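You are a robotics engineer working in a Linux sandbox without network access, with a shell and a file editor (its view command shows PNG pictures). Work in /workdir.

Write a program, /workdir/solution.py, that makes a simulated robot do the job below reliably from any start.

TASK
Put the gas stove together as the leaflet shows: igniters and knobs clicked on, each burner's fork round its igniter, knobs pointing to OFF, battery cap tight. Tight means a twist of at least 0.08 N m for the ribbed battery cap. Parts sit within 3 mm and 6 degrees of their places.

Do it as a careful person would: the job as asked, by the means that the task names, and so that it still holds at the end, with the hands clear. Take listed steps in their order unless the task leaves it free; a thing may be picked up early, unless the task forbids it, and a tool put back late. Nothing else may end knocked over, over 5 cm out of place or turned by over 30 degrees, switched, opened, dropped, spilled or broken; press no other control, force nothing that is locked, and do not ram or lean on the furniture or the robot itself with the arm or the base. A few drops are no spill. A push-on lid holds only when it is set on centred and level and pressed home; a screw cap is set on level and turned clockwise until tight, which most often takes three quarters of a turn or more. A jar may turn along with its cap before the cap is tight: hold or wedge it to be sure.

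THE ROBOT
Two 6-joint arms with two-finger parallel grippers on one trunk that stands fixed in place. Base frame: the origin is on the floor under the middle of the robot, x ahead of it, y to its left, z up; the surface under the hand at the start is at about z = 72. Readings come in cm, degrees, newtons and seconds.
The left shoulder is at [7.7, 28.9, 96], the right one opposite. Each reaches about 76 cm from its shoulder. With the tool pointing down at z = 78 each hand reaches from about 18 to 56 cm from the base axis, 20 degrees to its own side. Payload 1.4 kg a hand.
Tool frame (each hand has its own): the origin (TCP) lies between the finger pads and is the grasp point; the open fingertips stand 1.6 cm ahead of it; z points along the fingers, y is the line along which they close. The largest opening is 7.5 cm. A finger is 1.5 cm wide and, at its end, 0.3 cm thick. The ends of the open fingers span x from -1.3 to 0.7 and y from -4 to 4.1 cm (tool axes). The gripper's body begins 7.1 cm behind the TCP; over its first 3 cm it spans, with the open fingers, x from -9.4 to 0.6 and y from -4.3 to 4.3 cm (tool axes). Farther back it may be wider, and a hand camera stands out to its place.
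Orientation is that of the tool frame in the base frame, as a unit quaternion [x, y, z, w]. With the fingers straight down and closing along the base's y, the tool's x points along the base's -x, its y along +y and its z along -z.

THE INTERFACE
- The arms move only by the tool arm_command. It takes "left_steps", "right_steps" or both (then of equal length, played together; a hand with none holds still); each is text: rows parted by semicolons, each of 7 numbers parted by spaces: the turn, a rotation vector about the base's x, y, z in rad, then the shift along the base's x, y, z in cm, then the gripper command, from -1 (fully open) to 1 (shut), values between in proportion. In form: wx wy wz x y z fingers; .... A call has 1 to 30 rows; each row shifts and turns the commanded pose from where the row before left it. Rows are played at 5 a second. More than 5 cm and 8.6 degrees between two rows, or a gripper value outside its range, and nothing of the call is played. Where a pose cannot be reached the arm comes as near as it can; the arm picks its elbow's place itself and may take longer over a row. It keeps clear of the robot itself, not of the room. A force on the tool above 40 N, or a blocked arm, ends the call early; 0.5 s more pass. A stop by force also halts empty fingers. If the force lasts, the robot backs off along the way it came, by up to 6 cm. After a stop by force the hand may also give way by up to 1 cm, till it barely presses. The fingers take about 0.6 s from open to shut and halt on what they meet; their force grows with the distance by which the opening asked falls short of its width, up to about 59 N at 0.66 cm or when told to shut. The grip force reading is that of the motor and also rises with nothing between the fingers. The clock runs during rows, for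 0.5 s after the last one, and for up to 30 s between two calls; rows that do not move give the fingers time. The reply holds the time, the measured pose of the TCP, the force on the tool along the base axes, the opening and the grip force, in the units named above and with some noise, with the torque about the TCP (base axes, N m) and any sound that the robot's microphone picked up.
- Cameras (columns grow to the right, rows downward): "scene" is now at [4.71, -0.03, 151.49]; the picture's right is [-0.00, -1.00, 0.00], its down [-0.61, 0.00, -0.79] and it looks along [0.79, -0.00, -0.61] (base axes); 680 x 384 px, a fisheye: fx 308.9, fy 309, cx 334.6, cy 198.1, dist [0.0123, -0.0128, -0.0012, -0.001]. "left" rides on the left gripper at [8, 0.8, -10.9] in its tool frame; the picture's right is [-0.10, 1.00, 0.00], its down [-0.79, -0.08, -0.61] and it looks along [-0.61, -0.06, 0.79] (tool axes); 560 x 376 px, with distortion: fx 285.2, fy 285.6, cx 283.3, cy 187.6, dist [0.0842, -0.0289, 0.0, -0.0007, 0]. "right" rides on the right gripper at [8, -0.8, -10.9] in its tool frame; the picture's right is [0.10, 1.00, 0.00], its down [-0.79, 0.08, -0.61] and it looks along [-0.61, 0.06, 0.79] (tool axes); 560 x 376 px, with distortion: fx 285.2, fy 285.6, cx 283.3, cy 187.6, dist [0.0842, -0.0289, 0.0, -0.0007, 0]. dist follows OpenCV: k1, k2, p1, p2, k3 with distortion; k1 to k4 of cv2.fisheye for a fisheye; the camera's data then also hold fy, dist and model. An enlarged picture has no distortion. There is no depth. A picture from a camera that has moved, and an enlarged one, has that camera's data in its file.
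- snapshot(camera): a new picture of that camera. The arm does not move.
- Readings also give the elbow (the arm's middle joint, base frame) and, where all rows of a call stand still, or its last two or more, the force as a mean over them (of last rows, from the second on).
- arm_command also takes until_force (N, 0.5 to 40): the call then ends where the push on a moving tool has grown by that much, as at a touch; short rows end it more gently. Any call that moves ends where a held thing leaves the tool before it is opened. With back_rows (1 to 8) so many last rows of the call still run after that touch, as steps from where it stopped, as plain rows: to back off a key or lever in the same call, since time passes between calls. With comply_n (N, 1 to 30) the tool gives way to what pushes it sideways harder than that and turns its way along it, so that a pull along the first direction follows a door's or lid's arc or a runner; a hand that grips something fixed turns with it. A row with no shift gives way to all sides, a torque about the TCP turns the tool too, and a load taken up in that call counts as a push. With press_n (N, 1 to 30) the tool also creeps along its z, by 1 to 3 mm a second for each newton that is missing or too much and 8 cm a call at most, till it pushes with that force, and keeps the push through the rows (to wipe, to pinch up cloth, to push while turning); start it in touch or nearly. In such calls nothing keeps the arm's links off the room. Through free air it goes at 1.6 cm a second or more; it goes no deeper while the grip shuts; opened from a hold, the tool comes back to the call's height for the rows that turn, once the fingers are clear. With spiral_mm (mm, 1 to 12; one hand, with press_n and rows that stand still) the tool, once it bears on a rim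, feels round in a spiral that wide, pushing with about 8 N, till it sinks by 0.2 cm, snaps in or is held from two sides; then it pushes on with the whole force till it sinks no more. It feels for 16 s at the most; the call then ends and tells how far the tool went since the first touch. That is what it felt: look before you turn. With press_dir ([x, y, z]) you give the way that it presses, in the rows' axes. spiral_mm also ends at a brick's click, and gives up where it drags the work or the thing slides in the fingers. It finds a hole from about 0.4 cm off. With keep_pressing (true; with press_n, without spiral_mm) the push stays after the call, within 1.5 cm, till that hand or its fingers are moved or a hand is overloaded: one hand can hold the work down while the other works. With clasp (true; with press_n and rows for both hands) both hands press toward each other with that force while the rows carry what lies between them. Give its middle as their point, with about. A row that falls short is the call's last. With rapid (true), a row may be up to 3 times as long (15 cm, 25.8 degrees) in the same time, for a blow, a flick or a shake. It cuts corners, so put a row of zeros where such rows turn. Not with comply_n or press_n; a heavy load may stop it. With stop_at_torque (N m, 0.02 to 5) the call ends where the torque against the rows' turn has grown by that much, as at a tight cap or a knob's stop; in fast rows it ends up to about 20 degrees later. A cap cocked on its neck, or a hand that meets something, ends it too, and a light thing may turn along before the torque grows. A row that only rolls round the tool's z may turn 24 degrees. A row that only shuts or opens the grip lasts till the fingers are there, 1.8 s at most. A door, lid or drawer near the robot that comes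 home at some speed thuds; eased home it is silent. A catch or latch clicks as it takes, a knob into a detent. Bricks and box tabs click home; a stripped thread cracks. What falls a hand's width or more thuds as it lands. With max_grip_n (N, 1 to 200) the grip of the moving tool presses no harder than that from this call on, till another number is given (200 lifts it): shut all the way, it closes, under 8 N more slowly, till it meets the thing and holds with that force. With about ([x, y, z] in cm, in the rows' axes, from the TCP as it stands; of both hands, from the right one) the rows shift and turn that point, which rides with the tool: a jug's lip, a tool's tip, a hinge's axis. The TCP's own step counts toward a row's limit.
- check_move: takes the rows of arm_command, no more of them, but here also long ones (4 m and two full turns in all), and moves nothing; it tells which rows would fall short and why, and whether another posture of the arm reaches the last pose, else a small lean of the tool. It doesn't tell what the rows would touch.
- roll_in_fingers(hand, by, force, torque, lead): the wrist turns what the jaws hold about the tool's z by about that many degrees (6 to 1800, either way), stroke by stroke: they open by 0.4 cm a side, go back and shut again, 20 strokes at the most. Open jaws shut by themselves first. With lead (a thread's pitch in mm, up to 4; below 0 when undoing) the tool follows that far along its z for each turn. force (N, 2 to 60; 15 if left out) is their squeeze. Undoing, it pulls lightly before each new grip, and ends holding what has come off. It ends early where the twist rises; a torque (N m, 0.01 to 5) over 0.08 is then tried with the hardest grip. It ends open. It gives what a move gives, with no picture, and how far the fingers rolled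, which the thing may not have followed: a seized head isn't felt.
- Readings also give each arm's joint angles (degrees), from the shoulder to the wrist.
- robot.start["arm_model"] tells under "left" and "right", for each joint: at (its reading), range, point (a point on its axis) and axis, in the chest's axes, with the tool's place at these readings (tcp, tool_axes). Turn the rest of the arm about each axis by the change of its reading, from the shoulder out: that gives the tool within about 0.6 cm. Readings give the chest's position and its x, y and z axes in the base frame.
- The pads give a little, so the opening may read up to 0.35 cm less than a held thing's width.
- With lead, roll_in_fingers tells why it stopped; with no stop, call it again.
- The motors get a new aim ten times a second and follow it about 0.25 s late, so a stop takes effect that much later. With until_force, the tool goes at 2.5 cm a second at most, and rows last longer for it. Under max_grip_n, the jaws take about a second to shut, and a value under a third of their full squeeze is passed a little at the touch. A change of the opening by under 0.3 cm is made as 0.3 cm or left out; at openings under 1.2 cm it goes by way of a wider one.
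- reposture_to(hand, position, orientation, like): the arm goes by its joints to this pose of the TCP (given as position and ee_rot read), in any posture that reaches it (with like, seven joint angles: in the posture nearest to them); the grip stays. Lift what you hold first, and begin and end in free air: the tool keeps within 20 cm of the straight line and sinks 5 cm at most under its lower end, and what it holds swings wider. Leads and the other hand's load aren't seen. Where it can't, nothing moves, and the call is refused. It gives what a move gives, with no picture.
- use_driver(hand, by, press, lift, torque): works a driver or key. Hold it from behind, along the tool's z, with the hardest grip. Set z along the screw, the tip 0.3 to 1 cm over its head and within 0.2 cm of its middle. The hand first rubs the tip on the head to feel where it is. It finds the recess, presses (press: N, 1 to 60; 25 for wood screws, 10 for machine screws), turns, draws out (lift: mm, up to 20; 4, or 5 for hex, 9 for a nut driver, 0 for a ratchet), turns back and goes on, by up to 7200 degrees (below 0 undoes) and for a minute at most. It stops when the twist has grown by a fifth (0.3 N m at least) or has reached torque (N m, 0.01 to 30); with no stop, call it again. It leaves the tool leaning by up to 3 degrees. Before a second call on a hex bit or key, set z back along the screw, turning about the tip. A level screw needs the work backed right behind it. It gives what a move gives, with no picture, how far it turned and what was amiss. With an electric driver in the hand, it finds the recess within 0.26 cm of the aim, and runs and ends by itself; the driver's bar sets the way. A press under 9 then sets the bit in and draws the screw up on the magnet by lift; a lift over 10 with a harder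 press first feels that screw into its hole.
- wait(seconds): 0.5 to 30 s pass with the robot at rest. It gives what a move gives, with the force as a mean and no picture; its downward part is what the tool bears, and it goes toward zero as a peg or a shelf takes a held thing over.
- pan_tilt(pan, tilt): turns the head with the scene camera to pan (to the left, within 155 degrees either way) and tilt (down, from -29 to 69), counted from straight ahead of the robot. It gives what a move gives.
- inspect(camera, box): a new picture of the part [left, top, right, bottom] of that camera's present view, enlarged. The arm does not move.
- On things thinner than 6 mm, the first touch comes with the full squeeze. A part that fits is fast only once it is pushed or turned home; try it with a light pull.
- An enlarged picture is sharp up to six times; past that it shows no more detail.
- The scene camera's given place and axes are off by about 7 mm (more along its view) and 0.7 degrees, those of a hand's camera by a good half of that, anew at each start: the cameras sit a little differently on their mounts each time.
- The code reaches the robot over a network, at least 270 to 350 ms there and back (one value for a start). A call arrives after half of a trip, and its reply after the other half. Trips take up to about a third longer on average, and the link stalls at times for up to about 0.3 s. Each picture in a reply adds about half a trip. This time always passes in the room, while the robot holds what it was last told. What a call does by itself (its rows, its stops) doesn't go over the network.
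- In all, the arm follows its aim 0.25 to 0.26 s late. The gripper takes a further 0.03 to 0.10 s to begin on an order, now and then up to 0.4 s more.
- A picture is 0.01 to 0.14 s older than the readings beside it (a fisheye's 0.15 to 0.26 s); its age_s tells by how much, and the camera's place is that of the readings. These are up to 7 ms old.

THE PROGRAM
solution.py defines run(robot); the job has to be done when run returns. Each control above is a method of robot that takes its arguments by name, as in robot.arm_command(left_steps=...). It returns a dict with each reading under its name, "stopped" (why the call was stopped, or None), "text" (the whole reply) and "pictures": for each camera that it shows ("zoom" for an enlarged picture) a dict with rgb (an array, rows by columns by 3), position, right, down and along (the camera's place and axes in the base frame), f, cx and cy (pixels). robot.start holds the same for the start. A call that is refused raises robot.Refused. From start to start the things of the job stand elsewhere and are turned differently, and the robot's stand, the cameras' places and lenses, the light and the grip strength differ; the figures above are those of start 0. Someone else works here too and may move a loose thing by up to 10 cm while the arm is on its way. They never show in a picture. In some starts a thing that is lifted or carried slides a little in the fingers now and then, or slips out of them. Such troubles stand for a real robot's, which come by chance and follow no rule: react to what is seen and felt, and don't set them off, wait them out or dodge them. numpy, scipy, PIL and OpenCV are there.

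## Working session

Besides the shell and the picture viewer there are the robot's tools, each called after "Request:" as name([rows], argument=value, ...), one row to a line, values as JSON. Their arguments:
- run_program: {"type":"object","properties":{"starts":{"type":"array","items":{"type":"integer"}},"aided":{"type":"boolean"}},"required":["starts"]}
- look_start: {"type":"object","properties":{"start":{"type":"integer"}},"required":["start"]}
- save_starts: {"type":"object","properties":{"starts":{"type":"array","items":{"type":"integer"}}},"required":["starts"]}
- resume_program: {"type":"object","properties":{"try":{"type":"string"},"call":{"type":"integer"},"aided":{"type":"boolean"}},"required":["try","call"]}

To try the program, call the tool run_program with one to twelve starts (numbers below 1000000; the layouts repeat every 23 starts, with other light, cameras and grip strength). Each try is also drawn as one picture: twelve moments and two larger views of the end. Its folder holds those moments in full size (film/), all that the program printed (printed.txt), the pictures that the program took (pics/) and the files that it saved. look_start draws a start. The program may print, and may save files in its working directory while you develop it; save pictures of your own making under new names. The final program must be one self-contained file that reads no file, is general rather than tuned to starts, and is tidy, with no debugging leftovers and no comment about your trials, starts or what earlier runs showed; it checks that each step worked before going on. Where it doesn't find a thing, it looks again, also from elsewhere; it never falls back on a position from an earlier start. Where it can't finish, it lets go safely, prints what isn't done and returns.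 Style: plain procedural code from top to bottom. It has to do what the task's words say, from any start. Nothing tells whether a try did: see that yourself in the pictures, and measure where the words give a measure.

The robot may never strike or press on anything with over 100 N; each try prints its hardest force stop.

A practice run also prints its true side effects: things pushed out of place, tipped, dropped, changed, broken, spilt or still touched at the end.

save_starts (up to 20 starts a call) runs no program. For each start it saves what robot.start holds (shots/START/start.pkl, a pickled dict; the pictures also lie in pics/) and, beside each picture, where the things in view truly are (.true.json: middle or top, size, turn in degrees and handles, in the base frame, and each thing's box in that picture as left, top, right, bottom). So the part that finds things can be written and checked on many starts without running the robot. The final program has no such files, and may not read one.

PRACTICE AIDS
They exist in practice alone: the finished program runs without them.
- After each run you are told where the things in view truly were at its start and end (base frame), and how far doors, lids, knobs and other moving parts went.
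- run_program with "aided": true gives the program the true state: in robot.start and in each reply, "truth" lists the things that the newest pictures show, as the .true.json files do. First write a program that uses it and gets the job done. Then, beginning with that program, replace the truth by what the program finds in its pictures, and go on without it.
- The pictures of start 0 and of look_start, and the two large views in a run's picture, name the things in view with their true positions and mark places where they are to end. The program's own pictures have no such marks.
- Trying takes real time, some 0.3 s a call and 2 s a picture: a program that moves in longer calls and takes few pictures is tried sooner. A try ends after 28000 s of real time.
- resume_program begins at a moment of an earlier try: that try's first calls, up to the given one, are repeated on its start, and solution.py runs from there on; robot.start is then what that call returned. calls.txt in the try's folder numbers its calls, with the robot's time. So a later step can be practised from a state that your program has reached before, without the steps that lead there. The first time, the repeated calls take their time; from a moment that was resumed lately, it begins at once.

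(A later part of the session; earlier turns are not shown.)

```bash
cd /workdir && cat src/f_arm* src/g_see*
```

```text
# ---------------------------------------------------------------- arms

UPPER_ARM, FOREARM, WRIST_LINK, ELBOW_BEND = 26.4, 25.225, 7.4, 13.77
WRIST = np.array([-4.4, 0, -16.63])
LOWEST, HIGHEST = np.array([-148, -88, 16, -88, 2, -118]), np.array([173, 118, 175, 88, 178, 118])
PARKED = np.array([-85., 0, 97, 82, 90, 0])
# Per joint: stiffness in N cm a radian, how far it trails a moving command, and how it answers a short pulse.
STIFFNESS = 100 * np.array([80, 80, 80, 13, 13, 13])
LAG = np.array([.5, 1.45, .8, 1.1, .8, .78])
PULSE_START = np.array([[1.2, 2.7, 2, 1.35, 1.35, 1.1], [1.2, 3.7, 2.2, 1.35, 1.35, 1.1]])
PULSE_GAIN = np.array([.35, .85, .7, .4, .4, .4])


def forward(side, q):
    """The tool's pose at these joint angles."""
    heading = turn(UP * -side * q[0])
    pitches = np.radians([q[1], q[1] + q[2] - ELBOW_BEND, q[1] + q[2] + q[3]])
    links = np.array([UPPER_ARM, FOREARM, WRIST_LINK])
    wrist = (6, 30 * side, 96) + heading @ (2 + links @ np.sin(pitches), 0, links @ np.cos(pitches))
    R = heading @ Rotation.from_euler('YXZ', [q[1] + q[2] + q[3], side * (90 - q[4]), -side * q[5]], True).as_matrix()
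    return frame(wrist - R @ WRIST, R)


def backward(side, T):
    """The joint angles for a pose of the tool, and the length of arm left to spare."""
    wrist = apply(T, WRIST) - (6, 30 * side, 96)
    heading = np.degrees(np.arctan2(wrist[1], wrist[0]))
    pitch, swing, roll = Rotation.from_matrix(turn(UP * -heading) @ T[:3, :3]).as_euler('YXZ', True)
    out = length(wrist[:2]) - 2 - WRIST_LINK * np.sin(np.radians(pitch))
    up = wrist[2] - WRIST_LINK * np.cos(np.radians(pitch))
    bend = np.arccos(np.clip((out ** 2 + up ** 2 - UPPER_ARM ** 2 - FOREARM ** 2) / (2 * UPPER_ARM * FOREARM), -1, 1))
    shoulder = np.degrees(np.arctan2(out, up) - np.arctan2(FOREARM * np.sin(bend), UPPER_ARM + FOREARM * np.cos(bend)))
    elbow = np.degrees(bend) + ELBOW_BEND
    q = np.array([-side * heading, shoulder, elbow, pitch % 360 - shoulder - elbow, 90 - side * swing, -side * roll])
    return q, UPPER_ARM + FOREARM - np.hypot(out, up)


def tool_pose(arm, q=None, errors=None):
    """Where the tool truly is at these readings, by the arm's calibrated errors."""
    q, errors = arm['q'] if q is None else q, arm['errors'] if errors is None else errors
    sag = errors[18:] * (np.sin(np.radians([q[1], q[1] + q[2], q[1] + q[2] + q[3]])) - (.8, .8, .4))
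    T = forward(arm['side'], q + errors[6:12] + np.r_[0, sag, 0, 0])
    return twist(errors[:6], np.array([55., 0, TABLE])) @ T @ twist(errors[12:18])


def angles_for(arm, T):
    """The readings at which the tool truly has this pose, and the length of arm left to spare."""
    read = T
    for _ in range(3):
        q, spare = backward(arm['side'], read)
        read = forward(arm['side'], q) @ inverse(tool_pose(arm, q)) @ T
    return backward(arm['side'], read)


def within_limits(q):
    """An arm that is folded tightly follows its commands badly, so that counts as a limit too."""
    return (q > LOWEST + 4).all() and (q < HIGHEST - 4).all() and q[2] < 154


def can_reach(arm, T, margin):
    q, spare = angles_for(arm, T)
    return spare > margin and within_limits(q)


def heading(arm, point):
    return np.degrees(np.arctan2(point[1] - 30 * arm['side'], point[0] - 6))


def reach_of(arm):
    return length(arm['read'][:2, 3] - (6, 30 * arm['side']))


def jacobian(arm, q, point):
    """Turn and shift of a point of the tool for a degree of each joint."""
    T = forward(arm['side'], q)
    return np.array([twist_of(forward(arm['side'], q + dq) @ inverse(T), apply(T, point)) for dq in .01 * np.eye(6)]).T * 100


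def yielding(arm, q, force, point):
    """How far the commands must lie beyond the joints for this point of the tool to exert a force."""
    return np.degrees(np.degrees(jacobian(arm, q, point)[3:].T @ force) / STIFFNESS)


def take_readings(arm, reply):
    name = arm['name']
    T = frame(reply[name + '_position'], Rotation.from_quat(reply[name + '_ee_rot']).as_matrix())
    arm.update(read=T, q=backward(arm['side'], T)[0], width=reply[name + '_width'], text=reply['text'],
               force=np.array(reply[name + '_wrist_force']), torque=np.array(reply[name + '_wrist_torque']))


def renew_aim(arm, rise):
    """Rise clear and give the arm a command that is known exactly, as it is not for either arm after a stop."""
    robot, name = arm['robot'], arm['name']
    take_readings(arm, robot.arm_command(**{name + '_steps': ';'.join([f"0 0 0 0 0 {rise / 3} {arm['grip']}"] * 3)}))
    T = arm['read']
    try:
        take_readings(arm, robot.reposture_to(hand=name, position=list(T[:3, 3]),
                                              orientation=list(Rotation.from_matrix(T[:3, :3]).as_quat())))
        arm['unsure'].discard(name)
    except robot.Refused as refusal:
        print(f'The {name} arm keeps its old command: {refusal}')
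    arm.update(aim=T, aim_q=backward(arm['side'], T)[0])


def play(arm, commands, **options):
    """Command these joint angles, a row each, with rows in between where a step is too long."""
    rows = []
    for goal in commands:
        start, goal = arm['aim_q'], np.clip(goal, LOWEST, HIGHEST)
        for count in range(1, 99):
            poses = [arm['aim']] + [forward(arm['side'], q) for q in np.linspace(start, goal, count + 1)[1:]]
            steps = np.array([twist_of(b @ inverse(a), a[:3, 3]) for a, b in zip(poses, poses[1:])])
            if length(steps[:, :3]).max() < 8.4 and length(steps[:, 3:]).max() < 4.8:
                break
        rows += [' '.join(f'{value:.6f}' for value in (*np.radians(step[:3]), *step[3:], arm['grip'])) for step in steps]
        arm.update(aim=poses[-1], aim_q=goal)
    for first in range(0, len(rows), 30):
        reply = arm['robot'].arm_command(**{arm['name'] + '_steps': ';'.join(rows[first:first + 30])}, **options)
        take_readings(arm, reply)
        if reply['stopped']:
            note('STOP', reply['stopped'])  # dev
            arm.update(aim=arm['read'], aim_q=arm['q'])
            arm['unsure'].update(SIDE)
            raise Setback(reply['stopped'])


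def load_offset(arm, q):
    held = arm['held']
    return yielding(arm, q, UP * held['weight'], held['in_hand'][:3, 3]) if held else np.zeros(6)


def lead(change):
    """What a command must add to a change of the joints to make up for their friction."""
    return LAG * np.clip(change / .3, -1, 1)


def glide(arm, waypoints, speed=4., force=np.zeros(3), point=np.zeros(3), **options):
    """Move through these joint angles at about `speed` cm a row, against a force that grows on the way."""
    path = [arm['q']]
    for goal in waypoints:
        a, b = forward(arm['side'], path[-1]), forward(arm['side'], goal)
        way = max(length(b[:3, 3] - a[:3, 3]), np.abs(goal - path[-1]).max() * .6)
        path += list(np.linspace(path[-1], goal, int(way / speed) + 2)[1:])
    leads = [lead(path[min(k + 3, len(path) - 1)] - path[max(k - 3, 0)]) for k in range(1, len(path))]
    push = yielding(arm, path[-1], force, point)
    commands = [q + leads[k] + load_offset(arm, q) + push * (k + 1) / len(leads) for k, q in enumerate(path[1:])]
    play(arm, commands + commands[-1:] * 2, **options)
    note('glide', arm['name'], reach_of(arm), leads[-1], arm['q'] - path[-1], level=4)  # dev


def straight(arm, T):
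    """Joint angles along the straight line from where the tool is to a pose."""
    here = tool_pose(arm)
    change = twist_of(T @ inverse(here), here[:3, 3])
    count = int(max(length(change[3:]) / 3, length(change[:3]) / 10)) + 1
    return [angles_for(arm, twist(change * (k + 1) / count, here[:3, 3]) @ here)[0] for k in range(count)]


def raised(T, rise):
    return frame(UP * rise) @ T


def drawn_in(arm, T):
    """Joint angles for a pose, brought nearer if the arm would be almost straight, where it moves unsurely."""
    outward = turn(UP * heading(arm, T[:3, 3]))[:, 0]
    return angles_for(arm, frame(-outward * max(1.5 - angles_for(arm, T)[1], 0)) @ T)[0]


def travel(arm, T):
    """Go to a pose: straight up, across at a height that clears everything, and straight down."""
    if arm['name'] in arm['unsure']:
        renew_aim(arm, 0.)
    here = tool_pose(arm)
    level = TABLE + TOP + 8.5 + (max(arm['held']['depth'], 1.6) if arm['held'] else 1.6)
    if length(T[:2, 3] - here[:2, 3]) < 2.5 and length(turn_of(T[:3, :3] @ here[:3, :3].T)) < 12:
        return glide(arm, straight(arm, T))
    up = [raised(here, rise) for rise in np.arange(3, level - here[2, 3] + 2.5, 3)]
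    down = [raised(T, rise) for rise in np.arange(0, max(level - T[2, 3], 0) + 2.5, 3)[::-1]]
    glide(arm, [drawn_in(arm, pose) for pose in up + down])


def park(arm):
    if np.abs(arm['q'] - PARKED).max() > 10:
        if arm['name'] in arm['unsure']:
            renew_aim(arm, 0.)
        here = tool_pose(arm)
        way = [drawn_in(arm, raised(here, rise)) for rise in np.arange(3, TABLE + 20 - here[2, 3], 3)]
        glide(arm, way + [np.r_[(2 * arm['q'][0] + PARKED[0]) / 3, PARKED[1:]], PARKED])


def make_room(job, arm=None):
    """Park every arm but this one."""
    for other in job['arms'].values():
        if other is not arm:
            park(other)


def pulse(arm, change):
    """Shift joints by less than their friction allows a steady command to: by one short push each."""
    q, moving = arm['q'], change != 0
    sense = (change < 0).astype(int), np.arange(6)
    rest = q + load_offset(arm, q)
    size = arm['pulse'][sense] + np.abs(change) / PULSE_GAIN + np.eye(6)[1] * .032 * (reach_of(arm) - 56)
    play(arm, [rest, rest + np.sign(change) * size, rest])
    short = (change - (arm['q'] - q)) * np.sign(change)
    stuck = moving & (np.abs(arm['q'] - q) < .06)
    arm['pulse'][sense] += np.clip(.6 * short / PULSE_GAIN + .15 * stuck, -.6, .6) * moving
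    arm['pulse'] = np.clip(arm['pulse'], PULSE_START - 1.2, PULSE_START + 1.2)
    note('pulse', change, arm['q'] - q, level=3)  # dev


def settle(arm, T, point, sideways, above=0., upward=.15, turning=99., leaning=3.):
    """Bring a point of the tool, by pulses, to where the pose T has it, or so far above that the shoulder alone can
    lower it there. The wrist makes up for small misses; the other joints help where the tool is turned or leans."""
    for _ in range(10):
        here, J = tool_pose(arm), jacobian(arm, arm['q'], point)
        miss = twist_of(T @ inverse(here), apply(here, point)) + J[:, 1] * above / J[5, 1]
        level = miss - J[:, 1] * miss[5] / J[5, 1]
        off, askew, turned = length(level[3:5]), length(level[:2]) > leaning, abs(miss[2]) > turning
        if off < sideways and abs(miss[5]) < upward and not askew and not turned:
            break
        change = np.zeros(6)
        joints, rows = ([1, 3, 4, 5], [2, 3, 4, 5]) if turned else ([1, 3, 4], [3, 4, 5])
        change[joints] = np.linalg.solve(J[np.ix_(rows, joints)], miss[rows])
        if length((level - J @ change + J[:, 1] * miss[5] / J[5, 1])[:2]) > leaning and _ < 6:
            change = np.linalg.solve(J, miss)
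            change *= np.abs(change) > .1
        else:
            effect = np.abs(change) * length(J[3:].T)
            change[3:5] *= (effect[3:5] > .55 * sideways) | turned
            change[1] *= effect[1] > .7 * upward
        if not change.any():
            break
        pulse(arm, change * min(1, 2 / np.abs(change).max()))
    note('settled', _, 'off', off, 'dz', miss[5], 'turn', level[:3], level=2)  # dev
    return off


def set_opening(arm, opening):
    arm['grip'] = round(float(np.clip(1 - opening / 3.75, -1, 1)), 4)


def open_to(arm, opening):
    """Open the fingers, with the arm left at rest where it is."""
    arm['held'] = None
    play(arm, [arm['q']])
    set_opening(arm, opening)
    play(arm, [arm['aim_q']] * 2)


def squeeze(arm, force):
    arm['grip'] = 1
    play(arm, [arm['aim_q']], max_grip_n=force)
    play(arm, [arm['aim_q']] * 2)


# ---------------------------------------------------------------- looking

def new_arm(robot, name, unsure):
    """An arm's state. Its camera's true place on the gripper is found from the fingers in the first picture."""
    doubt = spread(.8, .8, 1, 1.2, 1.2, 1.2, .5, .6, .6, 2, 1, 2, .3, .3, .3, .05, .05, .05, .7, .7, .7)
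    arm = dict(name=name, side=SIDE[name], robot=robot, grip=-1, held=None, errors=np.zeros(len(doubt)), doubt=doubt,
               pulse=PULSE_START.copy(), unsure=unsure)
    take_readings(arm, robot.start)
    picture = read_picture(robot.start['pictures'][name])
    picture['pose'] = arm['given_mount'] = inverse(arm['read']) @ picture['pose']
    T, share, _ = fit_pose(picture, fingers_shape(arm['width']), np.eye(4), spread(.4, .4, .4, .3, .3, .3))
    note('fingers', name, share, twist_of(T))  # dev
    arm['mount'] = inverse(T) @ picture['pose']
    arm['lens'] = {key: picture[key] for key in ('focus', 'middle', 'dist', 'model', 'size')}
    return arm


def box_around(view, points, margin):
    """The box of a camera's view that holds these points."""
    pixels = project(view, points)
    size = min((pixels.max(0) - pixels.min(0)).max() + 2 * margin, view['size'].min())
    corner = np.clip((pixels.max(0) + pixels.min(0) - size) / 2, 0, view['size'] - size)
    return [int(value) for value in (*corner, *(corner + size))]


def hand_picture(arm, points=None, margin=25):
    """A picture from the hand, enlarged round the points if there are any, with the fingers left out."""
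    if points is None:
        data = arm['robot'].snapshot(camera=arm['name'])['pictures'][arm['name']]
    else:
        box = box_around(dict(arm['lens'], pose=tool_pose(arm) @ arm['mount']), points, margin)
        data = arm['robot'].inspect(camera=arm['name'], box=box)['pictures']['zoom']
    picture = read_picture(data)
    arm['q'] = backward(arm['side'], picture['pose'] @ inverse(arm['given_mount']))[0]
    picture['pose'] = tool_pose(arm) @ arm['mount']
    for piece in FINGER_PIECES:
        for side in (1, -1):
            corners = np.array([(x, side * (arm['width'] / 2 + y), z) for x, z, *span in piece for y in span])
            hide(picture, apply(tool_pose(arm), corners), int(1 + picture['focus'][0] / 190))
    return picture


def tool_rotation(yaw, tilt):
    """The tool pointing down and, by the tilt, forward along the yaw, with the fingers side by side."""
    return turn(UP * yaw) @ turn((0, 180 - tilt, 0))


def calibrate(job, arm):
    """Find the arm's errors from how the stove looks to its camera from several poses."""
    side, views = arm['side'], 0
    for x, y, z, tilt, swing in ((14, -16, 19, 15, 0), (12, -6, 16, 35, 0), (3, -12, 15, 25, -15), (18, -13, 14, 5, -25),
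                                 (8, -18, 13, 40, 20), (12, -2, 13, 35, 0)):
        point = apply(job['stove'], (-side * x, y, z))
        poses = [frame(point, tool_rotation(heading(arm, point) + side * swing, more)) for more in range(tilt, 56, 5)]
        poses = [T for T in poses if can_reach(arm, T, 2)]
        if not poses:
            continue
        travel(arm, poses[0])
        picture, pivot = hand_picture(arm), tool_pose(arm)[:3, 3]
        H = np.array([twist_of(tool_pose(arm, errors=arm['errors'] + change) @ inverse(tool_pose(arm)), pivot)
                      for change in -.01 * np.eye(len(arm['errors']))]).T * 100
        doubt = H @ arm['doubt'] @ H.T + spread(.12, .12, .15, .08, .08, .05)
        T, share, left = fit_pose(picture, SHAPES['stove'], job['stove'], doubt, standing(job), pivot)
        note('calibrate', share, twist_of(T @ inverse(job['stove']), pivot))  # dev
        keep('calibrate', picture, [('stove', T)])  # dev
        if share > .6:
            gain = arm['doubt'] @ H.T @ np.linalg.inv(doubt)
            arm['errors'] = arm['errors'] + gain @ twist_of(T @ inverse(job['stove']), pivot)
            arm['doubt'] = arm['doubt'] - gain @ (doubt - left) @ gain.T
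            views += 1
    note('errors', arm['errors'])  # dev
    return views


def standing(job):
    """The shapes and poses of the parts that are already on the stove."""
    return [(SHAPES[kind], job['stove'] @ seat) for kind, seat in job['seated']]


def scene_pictures(job, stove):
    """Enlarged pictures from the head of a stove that stands about there, and of the table on both its sides."""
    job['robot'].pan_tilt(pan=float(np.degrees(np.arctan2(stove[1, 3], stove[0, 3]))), tilt=52)
    wide = read_picture(job['robot'].snapshot(camera='scene')['pictures']['scene'])
    boxes = [box_around(wide, apply(stove, [(x, -5, 1)]), 95) for x in (0, -38, 38)]
    return [read_picture(job['robot'].inspect(camera='scene', box=box)['pictures']['zoom']) for box in boxes]


def survey(job):
    """Find the stove with the head's camera, and then the things whose places are not known."""
    for pan in (None, 0, 45, -45):
        guess = job['stove']
        if pan is not None:
            job['robot'].pan_tilt(pan=pan, tilt=52)
            guess = find_stove(read_picture(job['robot'].snapshot(camera='scene')['pictures']['scene']))
        if guess is None:
            continue
        pictures = scene_pictures(job, guess)
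        T, share, _ = fit_pose(pictures[0], SHAPES['stove'], guess, spread(.8, .8, 3, 1.5, 1.5, 1), standing(job))
        note('scene', share, twist_of(T @ inverse(guess), guess[:3, 3]))  # dev
        if share > .5:
            break
    else:
        raise Setback('the stove is not to be seen')
    if job['stove'] is None or length(T[:2, 3] - job['stove'][:2, 3]) + abs(yaw_of(T) - yaw_of(job['stove'])) / 3 > .6:
        job['stove'] = upright((*T[:2, 3], TABLE), yaw_of(T))
    for picture in pictures:
        picture['pose'] = job['stove'] @ inverse(T) @ picture['pose']
    spot_lost(job, pictures, table_grid(job['stove'][:3, 3], 70, .45))


def spot_lost(job, pictures, grid):
    for picture in pictures:
        hide(picture, apply(job['stove'], [(x, y, z) for x in (-20.3, 20.3) for y in (-13, 13) for z in (1, TOP)]), 1)
        for thing in job['things']:
            hide(picture, apply(thing['pose'], SHAPES[thing['kind']]['points']), 1)
    for thing in find_things(pictures, job['lost'], grid):
        job['lost'].remove(thing['kind'])
        job['things'].append(thing)
        if thing['kind'] == 'rack':
            job['things'] += [dict(kind=slot[0], pose=thing['pose'] @ frame(slot[1]), slot=slot) for slot in job['slots']]
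    for picture in pictures: keep('survey', picture, [(t['kind'], t['pose']) for t in job['things']])  # dev
    note('lost', job['lost'])  # dev


def search_by_hand(job):
    """Look over the table, place by place, with the hands' cameras for things that the head does not see."""
    for x, y in ((28, 10), (28, -15), (10, -24), (48, -15), (48, 10), (10, 24)):
        for spot in apply(job['stove'], [(x, y, 0), (-x, y, 0)]):
            views = [(arm, frame(spot, tool_rotation(heading(arm, spot), tilt)) @ frame((4, 0, -22)))
                     for tilt in range(0, 41, 5) for arm in job['arms'].values()]
            views = [view for view in views if can_reach(*view, 2)]
            if job['lost'] and views:
                arm, T = views[0]
                make_room(job, arm)
                travel(arm, T)
                spot_lost(job, [hand_picture(arm, spot + np.array([(-10, -10, 0), (10, 10, 0), (-10, 10, 0), (10, -10, 0)]))],
                          table_grid(spot, 18, .35))


def lose(job, thing):
    """Forget where a thing was. What stands in the rack is found again with the rack."""
    racked = 'slot' in thing
    job['things'] = [other for other in job['things']
                     if other is not thing and not (racked and ('slot' in other or other['kind'] == 'rack'))]
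    job['lost'].append('rack' if racked else thing['kind'])


def outline_of(job):
    """The hull of everything that stands on the table, within which there surely is table."""
    things = [dict(kind='stove', pose=job['stove'])] + job['things']
    points = np.vstack([apply(thing['pose'], SHAPES[thing['kind']]['points']) for thing in things])
    return cv2.convexHull(points[:, :2].astype(np.float32))
```

```bash
cd /workdir && cat src/h_plan* src/i_handle*
```

```text
# ---------------------------------------------------------------- choosing grasps

PAD, NIB = np.array([-.1, 0, 1.05]), np.array([.6, 0, 1.6])
TILTS = [*range(0, 51, 5), 53, 56, 58, 60]
EASY, BLOCKED = 80, 200


def grasp(kind, part, yaw, tilt, side=1):
    """The tool's pose in a part's frame. A drip ring is pinched across its sloping flange, from one side."""
    R = tool_rotation(yaw, tilt)
    if kind == 'drip ring':
        R = turn(UP * yaw) @ turn((-52 * side, 0, 0)) @ tool_rotation(0, 0)
        return frame(turn(UP * yaw) @ (0, 6.57 * side, 1.4) - R @ PAD, R)
    back = 3.4 if kind == 'pan support' else .09 * max(tilt - 50, 0)
    return frame((*(turn(UP * yaw) @ (-back, 0, 0) - R @ PAD)[:2], part['tip'] - (R @ NIB)[2]), R)


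def grasp_yaws(kind, part, radial):
    """The directions, in a part's frame, from which it can be taken by an arm that comes from the radial one."""
    if kind == 'drip ring':
        return np.arange(0, 360, 10)
    fixed = {'knob': (90, 270), 'pan support': (45, 135, 225, 315)} if part['tip'] else {}
    return [yaw for yaw in fixed.get(kind, radial + np.arange(-60, 61, 10))
            if abs(wrap(yaw - radial)) < 110 and not (kind.endswith('head') and abs(wrap(yaw, 180)) < 40)]


def obstacles(job, skip=None):
    """What the gripper must keep clear of, as boxes with round corners: pose, half sizes, radius, height."""
    stove = job['stove']
    found = [(stove, (20, 12.6), .4, TOP), (stove @ frame((22, 6.5, 0)), (1.2, 0), .5, 3.5)]
    found += [(stove @ frame((x, PANEL_Y, 0)), (0, 0), 1., TOP + 1.9) for x in (-BURNER_X, 0, BURNER_X)]
    placed = [(kind, stove @ seat) for kind, seat in job['seated']]
    for kind, T in placed + [(thing['kind'], thing['pose']) for thing in job['things'] if thing is not skip]:
        size = ((12, 2), 0) if kind == 'rack' else ((0, 0), SHAPES[kind]['radius'])
        found.append((T, *size, SHAPES[kind]['height']))
    return found


def clearance(boxes, points):
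    """For each point, its distance from the nearest box."""
    gaps = [np.full(len(points), 99.)]
    for T, half, radius, height in boxes:
        local = apply(inverse(T), points)
        beside = length(np.maximum(np.abs(local[:, :2]) - half, 0)) - radius
        gaps.append(np.hypot(np.maximum(beside, 0), np.maximum(local[:, 2] - height, 0)))
    return np.min(gaps, 0)


def finger_points(opening, tips):
    """Points all over the outer faces of the fingers."""
    corners = np.array([(x, opening / 2 + outer, z) for x, z, _, outer in FINGER_PIECES[0][0 if tips else 2:] + FINGER_PIECES[1]])
    points = np.vstack([np.linspace(a, b, 6) for k, a in enumerate(corners) for b in corners[k + 1:k + 5]])
    return np.vstack([points, points * (1, -1, 1)])


def posture_cost(arm, T, fingers, ground, boxes, margin):
    """How awkward a pose of the tool is: the wrist's swing, and nearness to things other than the ground."""
    q, spare = angles_for(arm, T)
    if spare < margin or not within_limits(q):
        return np.inf
    camera = apply(T, [arm['mount'][:3, 3], arm['mount'][:3, 3] + (-1, 0, -2.5)])
    higher = [box for box in boxes if box[0][2, 3] + box[3] > ground + .1]
    gap = min(clearance(boxes, camera).min() - 1.9, camera[:, 2].min() - TABLE - 1.3, clearance(higher, apply(T, fingers)).min())
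    strain = abs(q[4] - 90) / 2 + abs(q[5]) / 12 + 50 * max(1.5 - spare, 0) + max(q[2] - 140, 0)
    return strain + 25 * max(1 - gap, 0) ** 2 + BLOCKED * (gap < .15)


def end_yaws(kind, free, yaw, radial):
    """The turns about its axis that a part may have at its goal. The fingers must miss the sockets round a well."""
    if kind == 'drip ring':
        return [quarter + aside - yaw for quarter in range(0, 360, 90) for aside in (-20, -10, 0, 10, 20)]
    return radial - yaw + np.arange(-60, 61, 10) if free else np.arange(0, 360, SHAPES[kind]['period'])


def plan_move(job, thing, part, goals, wish=None):
    """The cheapest way to take a thing to one of the goals, with its last pose in the stove's frame.
    With a wish, the goals are only places on the way, where the thing is to come as near to that pose as it can."""
    kind, period = thing['kind'], SHAPES[thing['kind']]['period']
    best, boxes, fetch = dict(cost=np.inf), obstacles(job, thing), wish is not None
    opened, shut = finger_points(min(part['width'] + part['play'], 7.5), True), finger_points(part['width'] + 1, fetch)
    ways = [(0, 1), (0, -1)] if kind == 'drip ring' else [(tilt, 1) for tilt in TILTS if tilt <= part['steep']]
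    for tilt, side in ways:
        for arm in job['arms'].values() if tilt < best['cost'] else ():
            yaws = grasp_yaws(kind, part, heading(arm, thing['pose'][:3, 3]) - yaw_of(thing['pose']))
            picks = [(tilt + posture_cost(arm, thing['pose'] @ grasp(kind, part, yaw, tilt, side), opened,
                                          thing['pose'][2, 3], boxes, .2 if fetch else 1.2), yaw) for yaw in yaws]
            for cost, yaw in sorted(picks)[:None if period else 1]:
                G = grasp(kind, part, yaw, tilt, side)
                ends = [goal @ upright((0, 0, 0), extra) for goal in goals if cost < best['cost']
                        for extra in end_yaws(kind, fetch or not period, yaw, heading(arm, goal[:3, 3]) - yaw_of(goal))]
                for end in ends:
                    total = cost + (shortfall(end, wish, period) if fetch else 0)
                    if total < best['cost']:
                        total += posture_cost(arm, raised(end @ G, part['stop']), shut, end[2, 3], boxes,
                                              3.5 if kind == 'battery cap' and not fetch else 2)
                    if total < best['cost']:
                        best = dict(cost=total, thing=thing, part=part, arm=arm, grasp=G, fetch=fetch,
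                                    end=inverse(job['stove']) @ end)
    return best


def shortfall(T, wish, period):
    return length(T[:3, 3] - wish[:3, 3]) / 2 + (abs(wrap(yaw_of(T) - yaw_of(wish), period)) * .7 if period else 0)


def free_places(job, thing, near, shun=None):
    """Some places to stand a thing on: on the stove's panel, and on the table within the outline of the first layout."""
    radius, boxes = SHAPES[thing['kind']]['radius'], obstacles(job, thing)
    grid = table_grid(job['stove'][:3, 3], 60, 2.)
    grid = grid[clearance(boxes, grid) > radius + (4 if radius < 4 else 1.5)]
    grid = grid[[cv2.pointPolygonTest(job['outline'], tuple(point[:2]), True) > radius for point in grid]]
    grid = grid[length(grid - shun) > radius + 18] if shun is not None else grid
    places = []
    for point in grid[np.argsort(length(grid - near))]:
        if len(places) < 4 and all(length(point - place) > 6 for place in places):
            places.append(point)
    panel = apply(job['stove'], [(x, -9.5, TOP) for x in (-16.3, -4.7, 4.7, 16.3)])
    places += list(panel[clearance(boxes[1:], panel) > radius + .8]) if radius < 3 and shun is None else []
    return [upright(place) for place in places]


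def candidates(job, kind):
    return [thing for thing in job['things'] if thing['kind'] == kind]


def next_move(job, kind, goal, patient):
    """Take the nearest such part to the goal if that is easy; else bring it nearer or turn it; else clear away
    what hinders both."""
    if not candidates(job, kind):
        raise Setback(f'no {kind} is to be seen')
    thing = min(candidates(job, kind), key=lambda thing: length(thing['pose'][:3, 3] - goal[:3, 3]))

    def options(job):
        direct = plan_move(job, thing, HANDLING[thing['kind']], [goal])
        if direct['cost'] < (EASY if patient else BLOCKED) or thing['kind'] not in FETCHING:
            return direct
        fetch = plan_move(job, thing, FETCHING[thing['kind']], free_places(job, thing, goal[:3, 3]), goal)
        return fetch if fetch['cost'] < BLOCKED else direct

    plan = options(job)
    for other in sorted(job['things'], key=lambda other: length(other['pose'][:3, 3] - thing['pose'][:3, 3]))[1:5]:
        if plan['cost'] >= BLOCKED and other['kind'] in FETCHING:
            if options(dict(job, things=[kept for kept in job['things'] if kept is not other]))['cost'] < BLOCKED:
                wish = upright(other['pose'][:3, 3], yaw_of(job['stove']))
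                places = free_places(job, other, wish[:3, 3], thing['pose'][:3, 3])
                plan = min(plan, plan_move(job, other, FETCHING[other['kind']], places, wish), key=lambda plan: plan['cost'])
    if plan['cost'] == np.inf:
        raise Setback(f"the {thing['kind']} is out of reach")
    note('plan', plan['thing']['kind'], plan['fetch'], plan['cost'], plan['arm']['name'], 180 - lean_of(plan['grasp']))  # dev
    return plan
# ---------------------------------------------------------------- measuring parts

def picture_of(arm, kind, T, margin):
    r, h = SHAPES[kind]['radius'], SHAPES[kind]['height']
    corners = apply(T, [(x, y, z) for x, y in ((r, 0), (-r, 0), (0, r), (0, -r)) for z in (0, h)])
    return hand_picture(arm, corners if r < 4 else None, margin)


def look_at_thing(job, arm, thing, doubt):
    """Measure where a loose thing stands. Tells whether the hand's camera finds it."""
    kind = thing['kind']
    picture = picture_of(arm, kind, thing['pose'], 18 + 25 * np.sqrt(doubt[3, 3] + doubt[4, 4]))
    rack = [(SHAPES['rack'], other['pose']) for other in job['things'] if other['kind'] == 'rack']
    T, share, doubt = fit_thing(picture, kind, thing['pose'], doubt, rack)
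    note('thing', kind, share, twist_of(T @ inverse(thing['pose']), T[:3, 3]), T[2, 3] - TABLE)  # dev
    keep('thing', picture, [(kind, T)])  # dev
    if share > .45:
        thing.update(pose=T, doubt=doubt)
    return share > .45


def held_pose(arm):
    return tool_pose(arm) @ arm['held']['in_hand']


def look_at_held(arm):
    """Measure how a part sits in the fingers: about as it was gripped, unless it has plainly slid."""
    held = arm['held']
    picture, tool = picture_of(arm, held['kind'], held_pose(arm), 25), tool_pose(arm)
    fits = [fit_pose(picture, SHAPES[held['kind']], held_pose(arm), doubt, pivot=apply(tool, PAD))
            for doubt in (spread(1.3, 1.3, 1, .18, .18, .05 if held['rests'] else .12), spread(6, 6, 3, .3, .3, .5))]
    for T, share, _ in fits: note('held', share, twist_of(inverse(tool) @ T @ inverse(held['in_hand']), PAD))  # dev
    T, share, _ = fits[int(fits[1][1] > fits[0][1] + .12)]
    keep('held', picture, [(held['kind'], held_pose(arm)), (held['kind'], T)])  # dev
    if share > .45:
        held['in_hand'] = inverse(tool) @ T
    return share > .45


def look_at_stove(job, arm, extra=()):
    """The stove's pose as this hand's camera has it now."""
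    picture, tool, held = hand_picture(arm), tool_pose(arm), arm['held']
    others = standing(job) + list(extra) + ([(SHAPES[held['kind']], held_pose(arm))] if held else [])
    T, share, _ = fit_pose(picture, SHAPES['stove'], job['stove'], spread(.4, .4, .7, .3, .3, .2), others, tool[:3, 3])
    note('stove', share, twist_of(T @ inverse(job['stove']), tool[:3, 3]), np.sqrt(np.diag(_)) * 10)  # dev
    keep('stove', picture, [('stove', T)] + ([(held['kind'], held_pose(arm))] if held else []))  # dev
    if share < .55:
        job['lost'].append('stove')
        raise Setback('the stove is not where it was')
    return T


def look_at_seat(job, arm, kind, seat):
    """Whether a part that was let go sits on its seat."""
    stove = look_at_stove(job, arm, [(SHAPES[kind], job['stove'] @ seat)])
    picture = picture_of(arm, kind, stove @ seat, 25)
    others = [(SHAPES[other], stove @ place) for other, place in job['seated']] + [(SHAPES['stove'], stove)]
    T, share, _ = fit_pose(picture, SHAPES[kind], stove @ seat, spread(2, 2, 3, .08, .08, .4), others)
    miss = twist_of(inverse(stove) @ T @ inverse(seat), seat[:3, 3])
    note('seated', kind, share, miss)  # dev
    keep('seated', picture, [('stove', stove), (kind, T)])  # dev
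    return share > .4 and length(miss[3:]) < .3 and length(miss[:2]) < 5


# ---------------------------------------------------------------- taking and putting

def backed(kind, T, distance):
    """A pose of the tool, drawn back the way it comes to a part of this kind."""
    return T @ frame(-UP * distance) if kind == 'drip ring' else raised(T, distance)


def lower_by_shoulder(arm, drop, point, force=1.5):
    """Lower a point of the tool while friction holds all other joints still."""
    q = arm['q']
    change = np.eye(6)[1] * (LAG[1] - drop / jacobian(arm, q, point)[5, 1])
    play(arm, [q + load_offset(arm, q) + (change + yielding(arm, q, -UP * force, point)) * share for share in (.6, .85, 1, 1)])


def holds(arm, part):
    return abs(arm['width'] - part['width'] + .15) < .45


def take(job, arm, thing, part, G):
    """Come over a thing, look at it on the way down, grip it and lift it."""
    kind, planned, rests = thing['kind'], thing['pose'], part['rests']
    over = lambda rise: backed(kind, raised(thing['pose'] @ G, planned[2, 3] - thing['pose'][2, 3]), rise)
    set_opening(arm, part['width'] + part['play'])
    travel(arm, over(SHAPES[kind]['height'] - part['tip'] + 2.2))
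    if not look_at_thing(job, arm, thing, spread(.4, .4, 7, .7, .7, .15)):
        lose(job, thing)
        raise Setback(f'the {kind} is not where it was')
    if abs(wrap(yaw_of(thing['pose']) - yaw_of(planned))) > 20:
        raise Setback(f'the {kind} is turned another way')
    if length(thing['pose'][:2, 3] - planned[:2, 3]) > 1:
        glide(arm, straight(arm, over(SHAPES[kind]['height'] - part['tip'] + 1.5)), 2)
    glide(arm, straight(arm, over(.6 if rests else 1.2 * (kind == 'drip ring'))), 2)
    look_at_thing(job, arm, thing, thing['doubt'] + spread(.2, .2, .3, .08, .08, .06))
    if kind == 'drip ring':
        settle(arm, over(1), PAD, .2, 0, .2, leaning=2)
    settle(arm, over(0), PAD, .2, .6 * rests, .45 if rests else .2)
    if rests:
        lower_by_shoulder(arm, tool_pose(arm)[2, 3] - over(-.15)[2, 3], PAD)
    note('down', twist_of(tool_pose(arm) @ inverse(over(0)), over(0)[:3, 3]), arm['force'])  # dev
    if length(apply(tool_pose(arm), PAD) - apply(over(0), PAD)) > .8:
        raise Setback(f'the fingers do not get round the {kind}')
    squeeze(arm, part['grip'])
    gap = apply(tool_pose(arm), NIB)[2] - thing['pose'][2, 3] - part['tip']
    in_hand = inverse(tool_pose(arm)) @ raised(thing['pose'], gap * rests)
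    note('gripped', arm['width'], twist_of(in_hand @ G, PAD), 'gap', gap)  # dev
    in_hand[1, 3] -= apply(in_hand, apply(G, PAD))[1]
    if not holds(arm, part):
        raise Setback(f'the {kind} is not in the fingers')
    arm['held'] = dict(part, kind=kind, in_hand=in_hand, depth=G[2, 3])
    job['things'] = [other for other in job['things'] if other is not thing]
    job['slots'] = [slot for slot in job['slots'] if slot != thing.get('slot')]
    glide(arm, straight(arm, raised(tool_pose(arm), 3)), 1.5)


def let_go(arm):
    kind = arm['held']['kind']
    open_to(arm, arm['held']['width'] + min(arm['held']['play'], 1.2))
    if arm['name'] in arm['unsure']:
        renew_aim(arm, 3.)
    else:
        glide(arm, straight(arm, backed(kind, tool_pose(arm), 3.5)), 2)


def height_over(arm, goal):
    return held_pose(arm)[2, 3] - goal[2, 3]


def set_down(job, arm, end):
    """Stand the held thing on a free place."""
    held = arm['held']
    travel(arm, raised(end, 1.) @ inverse(held['in_hand']))
    lower_by_shoulder(arm, height_over(arm, end) + .2, held['in_hand'][:3, 3])
    job['things'].append(dict(kind=held['kind'], pose=upright((*held_pose(arm)[:2, 3], end[2, 3]), yaw_of(held_pose(arm)))))
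    let_go(arm)


def enter(job, arm, seat, mouth):
    """Lower the held part past a rim. Where it lands on the rim, that touch tells how far it is from
    the camera, and the next try is aimed anew. Gives the seat's pose."""
    held, shape = arm['held'], SHAPES[arm['held']['kind']]
    goal = look_at_stove(job, arm) @ seat
    for nudge in ((0, 0), (0, 0), (.2, 0), (-.2, 0), (0, .15), (0, -.15), (.4, 0), (-.4, 0)):
        aside = frame(turn(UP * heading(arm, goal[:3, 3])) @ (*nudge, 0))
        seated, point = aside @ goal @ inverse(held['in_hand']), held['in_hand'][:3, 3]
        glide(arm, straight(arm, raised(seated, mouth + .6)), 2)
        settle(arm, raised(seated, mouth), point, held['aim'], .6, .35,
               min(1, 4 / shape['radius']) if shape['period'] else 99, min(2, 7 / shape['radius']))
        report(arm, goal, 'aimed', True)  # dev
        lower_by_shoulder(arm, height_over(arm, goal) - max(mouth - .7, -.1), point, 2)
        goal = look_at_stove(job, arm) @ seat
        report(arm, goal, 'entered', True)  # dev
        over = height_over(arm, goal) - mouth
        if over < -.27:
            return goal
        if globals().get('ONCE') and nudge != (0, 0): return goal  # dev
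        ray = apply(tool_pose(arm), point) - apply(tool_pose(arm), arm['mount'][:3, 3])
        held['in_hand'] = frame(tool_pose(arm)[:3, :3].T @ ray * np.clip(-.6 * over / ray[2], -.025, .025)) @ held['in_hand']
        glide(arm, straight(arm, raised(tool_pose(arm), 1.2)), 1.5)
    raise Setback(f"the {held['kind']} does not go into its place")


def push_home(arm):
    """Push the held part straight down, briefly and harder each time, until it clicks."""
    q, point = arm['q'], arm['held']['in_hand'][:3, 3]
    for force in range(arm['held']['push'], 37, 4):
        push = yielding(arm, q, -UP * force, point)
        try:
            play(arm, [q + push * share for share in (.3, .65, 1, 1, .5, 0)])
        except Setback:
            pass
        report(arm, DEV['goal'], f'pushed {force}', True)  # dev
        if 'snap' in arm['text'] or 'click' in arm['text']:
            return
    raise Setback(f"the {arm['held']['kind']} does not click")


def screw_home(job, arm, goal):
    """Turn the held cap clockwise, stroke by stroke, until it is tight."""
    held, axis, start = arm['held'], held_pose(arm)[:3, 3], tool_pose(arm)
    radial = wrap(heading(arm, axis) - yaw_of(start) - 180)
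    turned = {yaw: twist(np.r_[0, 0, yaw, 0, 0, 0], axis) @ start for yaw in radial + np.arange(50, -51, -10)}
    turned = {yaw: T for yaw, T in turned.items() if can_reach(arm, T, 1.6)}
    stroke, limit = [T for yaw, T in turned.items() if yaw < -5], .1
    for number in range(16):
        try:
            glide(arm, [angles_for(arm, T)[0] for T in stroke], 3.5, -UP * 2, PAD, stop_at_torque=limit)
        except Setback:
            limit += .1
        note('stroke', number, len(stroke), 'limit', limit, 'lag', twist_of(tool_pose(arm) @ inverse(stroke[-1] if stroke else start), axis), arm['torque'], arm['force'], arm['width'])  # dev
        open_to(arm, 4.6)
        if arm['name'] in arm['unsure']:
            renew_aim(arm, 0.)
        look_at_seat(job, arm, 'battery cap', DEV['seat'])  # dev
        if limit > .45:
            break
        first, *stroke = turned.values()
        glide(arm, straight(arm, first), 4)
        settle(arm, first, PAD, .15, 0, .25)
        squeeze(arm, held['grip'])
        arm['held'] = held
    arm['held'] = held


def put(job, arm, seat):
    """Bring the held part to its seat, fasten it and let go."""
    held = arm['held']
    travel(arm, raised(job['stove'] @ seat, held['hover']) @ inverse(held['in_hand']))
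    look_at_held(arm)
    for mouth in held['mouths']:
        goal = enter(job, arm, seat, mouth)
    DEV['goal'] = goal  # dev
    drop = height_over(arm, goal) - held['stop']
    if drop > .5 and held['kind'] != 'battery cap':
        glide(arm, straight(arm, raised(tool_pose(arm), -drop)), .7, -UP * 2, held['in_hand'][:3, 3])
        report(arm, goal, 'lowered', True)  # dev
    if held['push']:
        push_home(arm)
    if held['kind'] == 'battery cap':
        job['busy'] = (arm['name'], goal); checkpoint(job, 'before screw')  # dev
        screw_home(job, arm, goal)
    let_go(arm)
    seated = look_at_seat(job, arm, held['kind'], seat)
    job['seated'].append((held['kind'], seat))
    return seated
```

```bash
cd /workdir && cat src/z_run* && cat dev/build.py && cat dev/ed.py dev/show.py dev/calls.py && ls dev runs
```

```text
# ---------------------------------------------------------------- the job

def steps():
    """The leaflet's steps in order: the part, and the side of the stove that it goes on."""
    sized = lambda part: [('large ' + part, -1), ('small ' + part, 1)]
    both = lambda part: [(part, -1), (part, 1)]
    return (both('igniter') + both('mixer tube') + both('drip ring') + sized('burner head') + sized('flame ring')
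            + sized('burner cap') + both('bezel') + [('battery', 0)] + both('knob') + [('battery cap', 0)] + both('pan support'))


def look_again(job):
    """Find what has gone from its place: with the head, and then from elsewhere with the hands."""
    job['lost'] = [kind for kind in job['lost'] if kind != 'stove']
    make_room(job)
    survey(job)
    if not any(arm['held'] for arm in job['arms'].values()):
        search_by_hand(job)


def back_off(job, arm):
    """After a setback, rise clear: with the part if it is still in the fingers, else with the fingers open."""
    held = arm['held']
    if held and not holds(arm, held):
        job['lost'].append(held['kind'])
    if not (held and holds(arm, held)):
        set_opening(arm, max(arm['width'] + 1.2, 3.75 * (1 - arm['grip'])))
        arm['held'] = None
    renew_aim(arm, 0.)
    renew_aim(arm, 4.)


def fit_part(job, kind, side):
    """Bring a part to its seat, by way of other places if need be, and try again after a setback."""
    plan, detours = None, 0
    for _ in range(9):
        try:
            if {kind, 'stove'} & set(job['lost']) or not (plan and plan['arm']['held']) and not candidates(job, kind):
                look_again(job)
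            if not (plan and plan['arm']['held']):
                plan = None
                plan = next_move(job, kind, job['stove'] @ seat_of(kind, side), detours < 2)
                make_room(job, plan['arm'])
                take(job, plan['arm'], plan['thing'], plan['part'], plan['grasp'])
            if not plan['fetch']:
                DEV['seat'] = plan['end']  # dev
                return put(job, plan['arm'], plan['end'])
            set_down(job, plan['arm'], job['stove'] @ plan['end'])
            detours += 1
            checkpoint(job, 'fetched')  # dev
        except Setback as trouble:
            print(f'Setback: {trouble}')
            note('SETBACK', trouble, level=0)  # dev
            if plan:
                keep('setback', hand_picture(plan['arm']), [])  # dev
                back_off(job, plan['arm'])
            if globals().get('ONCE') and _ >= 3: break  # dev
    return False


def begin(robot):
    if RESUME: return restore(robot)  # dev
    unsure = set(SIDE)
    job = dict(robot=robot, arms={name: new_arm(robot, name, unsure) for name in SIDE}, stove=None, things=[], seated=[],
               lost=list(ON_TABLE), slots=IN_RACK)
    make_room(job)
    survey(job)
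    for arm in job['arms'].values():
        make_room(job, arm)
        calibrate(job, arm)
    search_by_hand(job)
    job['outline'] = outline_of(job)
    return job


def run(robot):
    robot = Proxy(robot)  # dev
    job = begin(robot)
    for number, (kind, side) in enumerate(steps()):
        if number < job.get('step', 0) or not wanted_step(robot, number): continue  # dev
        job['step'] = number; checkpoint(job, f'{number} {kind} {side}')  # dev
        if number >= UNTIL: return  # dev
        if not fit_part(job, kind, side):
            print(f'Not done: {kind}')
            if any(arm['held'] for arm in job['arms'].values()):
                break
    checkpoint(job, 'end')  # dev
    make_room(job)
"""build.py [--final] [--from RUN CALL] [--level N] [--tail file] [NAME=value ...]"""
import sys,glob,base64,os,re
a=sys.argv[1:];os.chdir('/workdir')
parts=[open(f).read().rstrip('\n')+'\n\n\n' for f in sorted(glob.glob('src/[a-z]_*.py'))]
text=''.join(parts).rstrip('\n')+'\n'
if '--final' in a:
    text=''.join(l for l in text.splitlines(True) if not l.rstrip().endswith('# dev'))
else:
    res=None
    if '--from' in a:
        i=a.index('--from');d=glob.glob('runs/%03d_*'%int(a[i+1])+(a[i+3] if len(a)>i+3 and a[i+3].startswith('start') else ''))[0];res=base64.b64encode(open(d+'/state%04d.pkl'%int(a[i+2]),'rb').read())
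    lv=int(a[a.index('--level')+1]) if '--level' in a else 1
    import pickle
    if not os.path.exists('dev/keys.txt'):
        K={}
        for s in range(20):
            d=pickle.load(open(f'shots/{s}/start.pkl','rb'));K[round(d['left_position'][1]+d['right_position'][0],2)]=s
        open('dev/keys.txt','w').write(repr(K))
    text+='\nKEYS='+open('dev/keys.txt').read()
    text+='\n\nLEVEL=%d\nRESUME=%r\nUNTIL=99\n'%(lv,res)+''.join(x+'\n' for x in a if re.match(r'^[A-Z_]+=',x))+open('dev/harness.py').read()
    if '--tail' in a: text+='\n'+open('dev/'+a[a.index('--tail')+1]).read()
import dis,builtins,types
def codes(c):
    yield c
    for k in c.co_consts:
        if isinstance(k,types.CodeType): yield from codes(k)
C=compile(text,'solution.py','exec');defined={i.argval for i in dis.get_instructions(C) if i.opname in('STORE_NAME','STORE_GLOBAL')}|set(dir(builtins))
used={i.argval for c in codes(C) for i in dis.get_instructions(c) if i.opname in('LOAD_GLOBAL','LOAD_NAME')}-{'__name__'}
assert not used-defined,used-defined
if '--final' in a: print('unused',defined-used-set(dir(builtins)))
open('solution.py','w').write(text);print('built',len(text.splitlines()),'lines')
def sub(name,old,new,count=1):
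    import glob
    f=glob.glob('/workdir/src/%s_*.py'%name)[0] if len(name)==1 else name;s=open(f).read()
    assert old in s,('NOT FOUND',name,old[:60]);open(f,'w').write(s.replace(old,new,count))
def between(name,a,b,new):
    import glob
    f=glob.glob('/workdir/src/%s_*.py'%name)[0] if len(name)==1 else name;s=open(f).read()
    i=s.index(a);j=s.index(b,i+1) if b else len(s);open(f,'w').write(s[:i]+new+s[j:])
"""show.py RUN[_startS] cols size  n[:mode] ...   mode: c crop round items, r raw, h hidden"""
from lib import *
g=load('a','b','c','d','e')
def rundir(run): return sorted(glob.glob('/workdir/runs/%03d_%s'%(int(run.split('_')[0]),run.split('_')[1] if '_' in run else '*')))[0]
def kept(f):
    p=pickle.load(open(f,'rb'));p['raw']=cv2.imdecode(p['image'],1);p['rgb']=cv2.GaussianBlur(p['raw'].astype('float32'),(0,0),.8);p['hidden']=cv2.imdecode(p['hidden'],0);return p
def draw(p,mode,size):
    items=[(g['SHAPES'][k],T) for k,T in p['items']];q=dict(p,rgb=p['raw'].astype('float32'))
    if 'h' in mode: q['rgb']=np.where(p['hidden'][...,None]>0,q['rgb']*.6+(90,0,0),q['rgb'])
    if 'c' in mode: return overlay(g,q,items[-1:],box=size)
    return overlay(g,q,[] if 'r' in mode else items,k=size/p['size'][0])
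if __name__=='__main__':
    d=rundir(sys.argv[1]);ims=[]
    for a in sys.argv[4:]:
        n,mode=(a+':').split(':')[:2]
        for f in sorted(glob.glob(d+'/k%04d_*.pkl'%int(n))) if n.isdigit() else [f for f in sorted(glob.glob(d+'/k*.pkl')) if n in pickle.load(open(f,'rb'))['tag']]:
            p=kept(f);im=draw(p,mode,int(sys.argv[3]));cv2.putText(im,f.split('/')[-1][1:5]+' '+p['tag'],(4,16),0,.5,(0,255,255),1);ims.append(im)
    mont(ims[:24],int(sys.argv[2]))
from show import *
def calls(run):
    out={};f=open(rundir(run)+'/calls.pkl','rb')
    while True:
        try:c=pickle.load(f);out[c[0]]=c
        except EOFError:return out
if __name__=='__main__':
    C=calls(sys.argv[1])
    for n in range(int(sys.argv[2]),int(sys.argv[3])+1):
        if n not in C: continue
        _,name,k,r=C[n];h='left' if 'left_steps' in k else 'right' if 'right_steps' in k else k.get('hand')
        if h:
            rows=np.array([[float(v) for v in x.split()] for x in k[h+'_steps'].split(';')]) if name=='arm_command' else np.zeros((1,7))
            print(n,h[0],len(rows),'sum',rows[:,3:6].sum(0).round(2),'p',r[h+'_position'],'q',np.delete(r[h+'_joint angles'],2),'F',r[h+'_wrist_force'],'T',r[h+'_wrist_torque'],r[h+'_width'],r[h+'_grasp_force'],' '.join(l for l in r['text'].split('\n') if not l.startswith(('clock','left','right','chest','head'))))
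dev:
ba.py
build.py
calls.py
crop.py
dry.py
e1.py
e2.py
e3.py
e4.py
e5.py
e6.py
e7.py
e8.py
ed.py
explib.py
fingfit.py
harness.py
keys.txt
kin.py
kin0.py
layouts.pkl
lib.py
makers.py
mk.sh
mklay.py
mont.py
r1.py
r2.py
r3.py
r4.py
show.py
stove_ba.py
t1.py
t10.py
t11.py
t12.py
t13.py
t14.py
t15.py
t16.py
t17.py
t18.py
t19.py
t2.py
t20.py
t21.py
t22.py
t3.py
t4.py
t5.py
t6.py
t7.py
t7b.py
t8.py
t9.py
vis0.py

runs:
002_start1
003_start0
004_start0
005_start0
006_start0
007_start0
008_start0
009_start0
009_start5
010_start0
011_start0
011_start1
011_start10
011_start2
011_start3
011_start4
011_start5
011_start6
011_start7
011_start8
012_start0
013_start0
014_start0
015_start0
016_start0
017_start0
018_start0
019_start0
020_start0
020_start1
020_start3
020_start8
021_start0
021_start1
021_start3
021_start8
022_start0
022_start1
022_start3
022_start7
```

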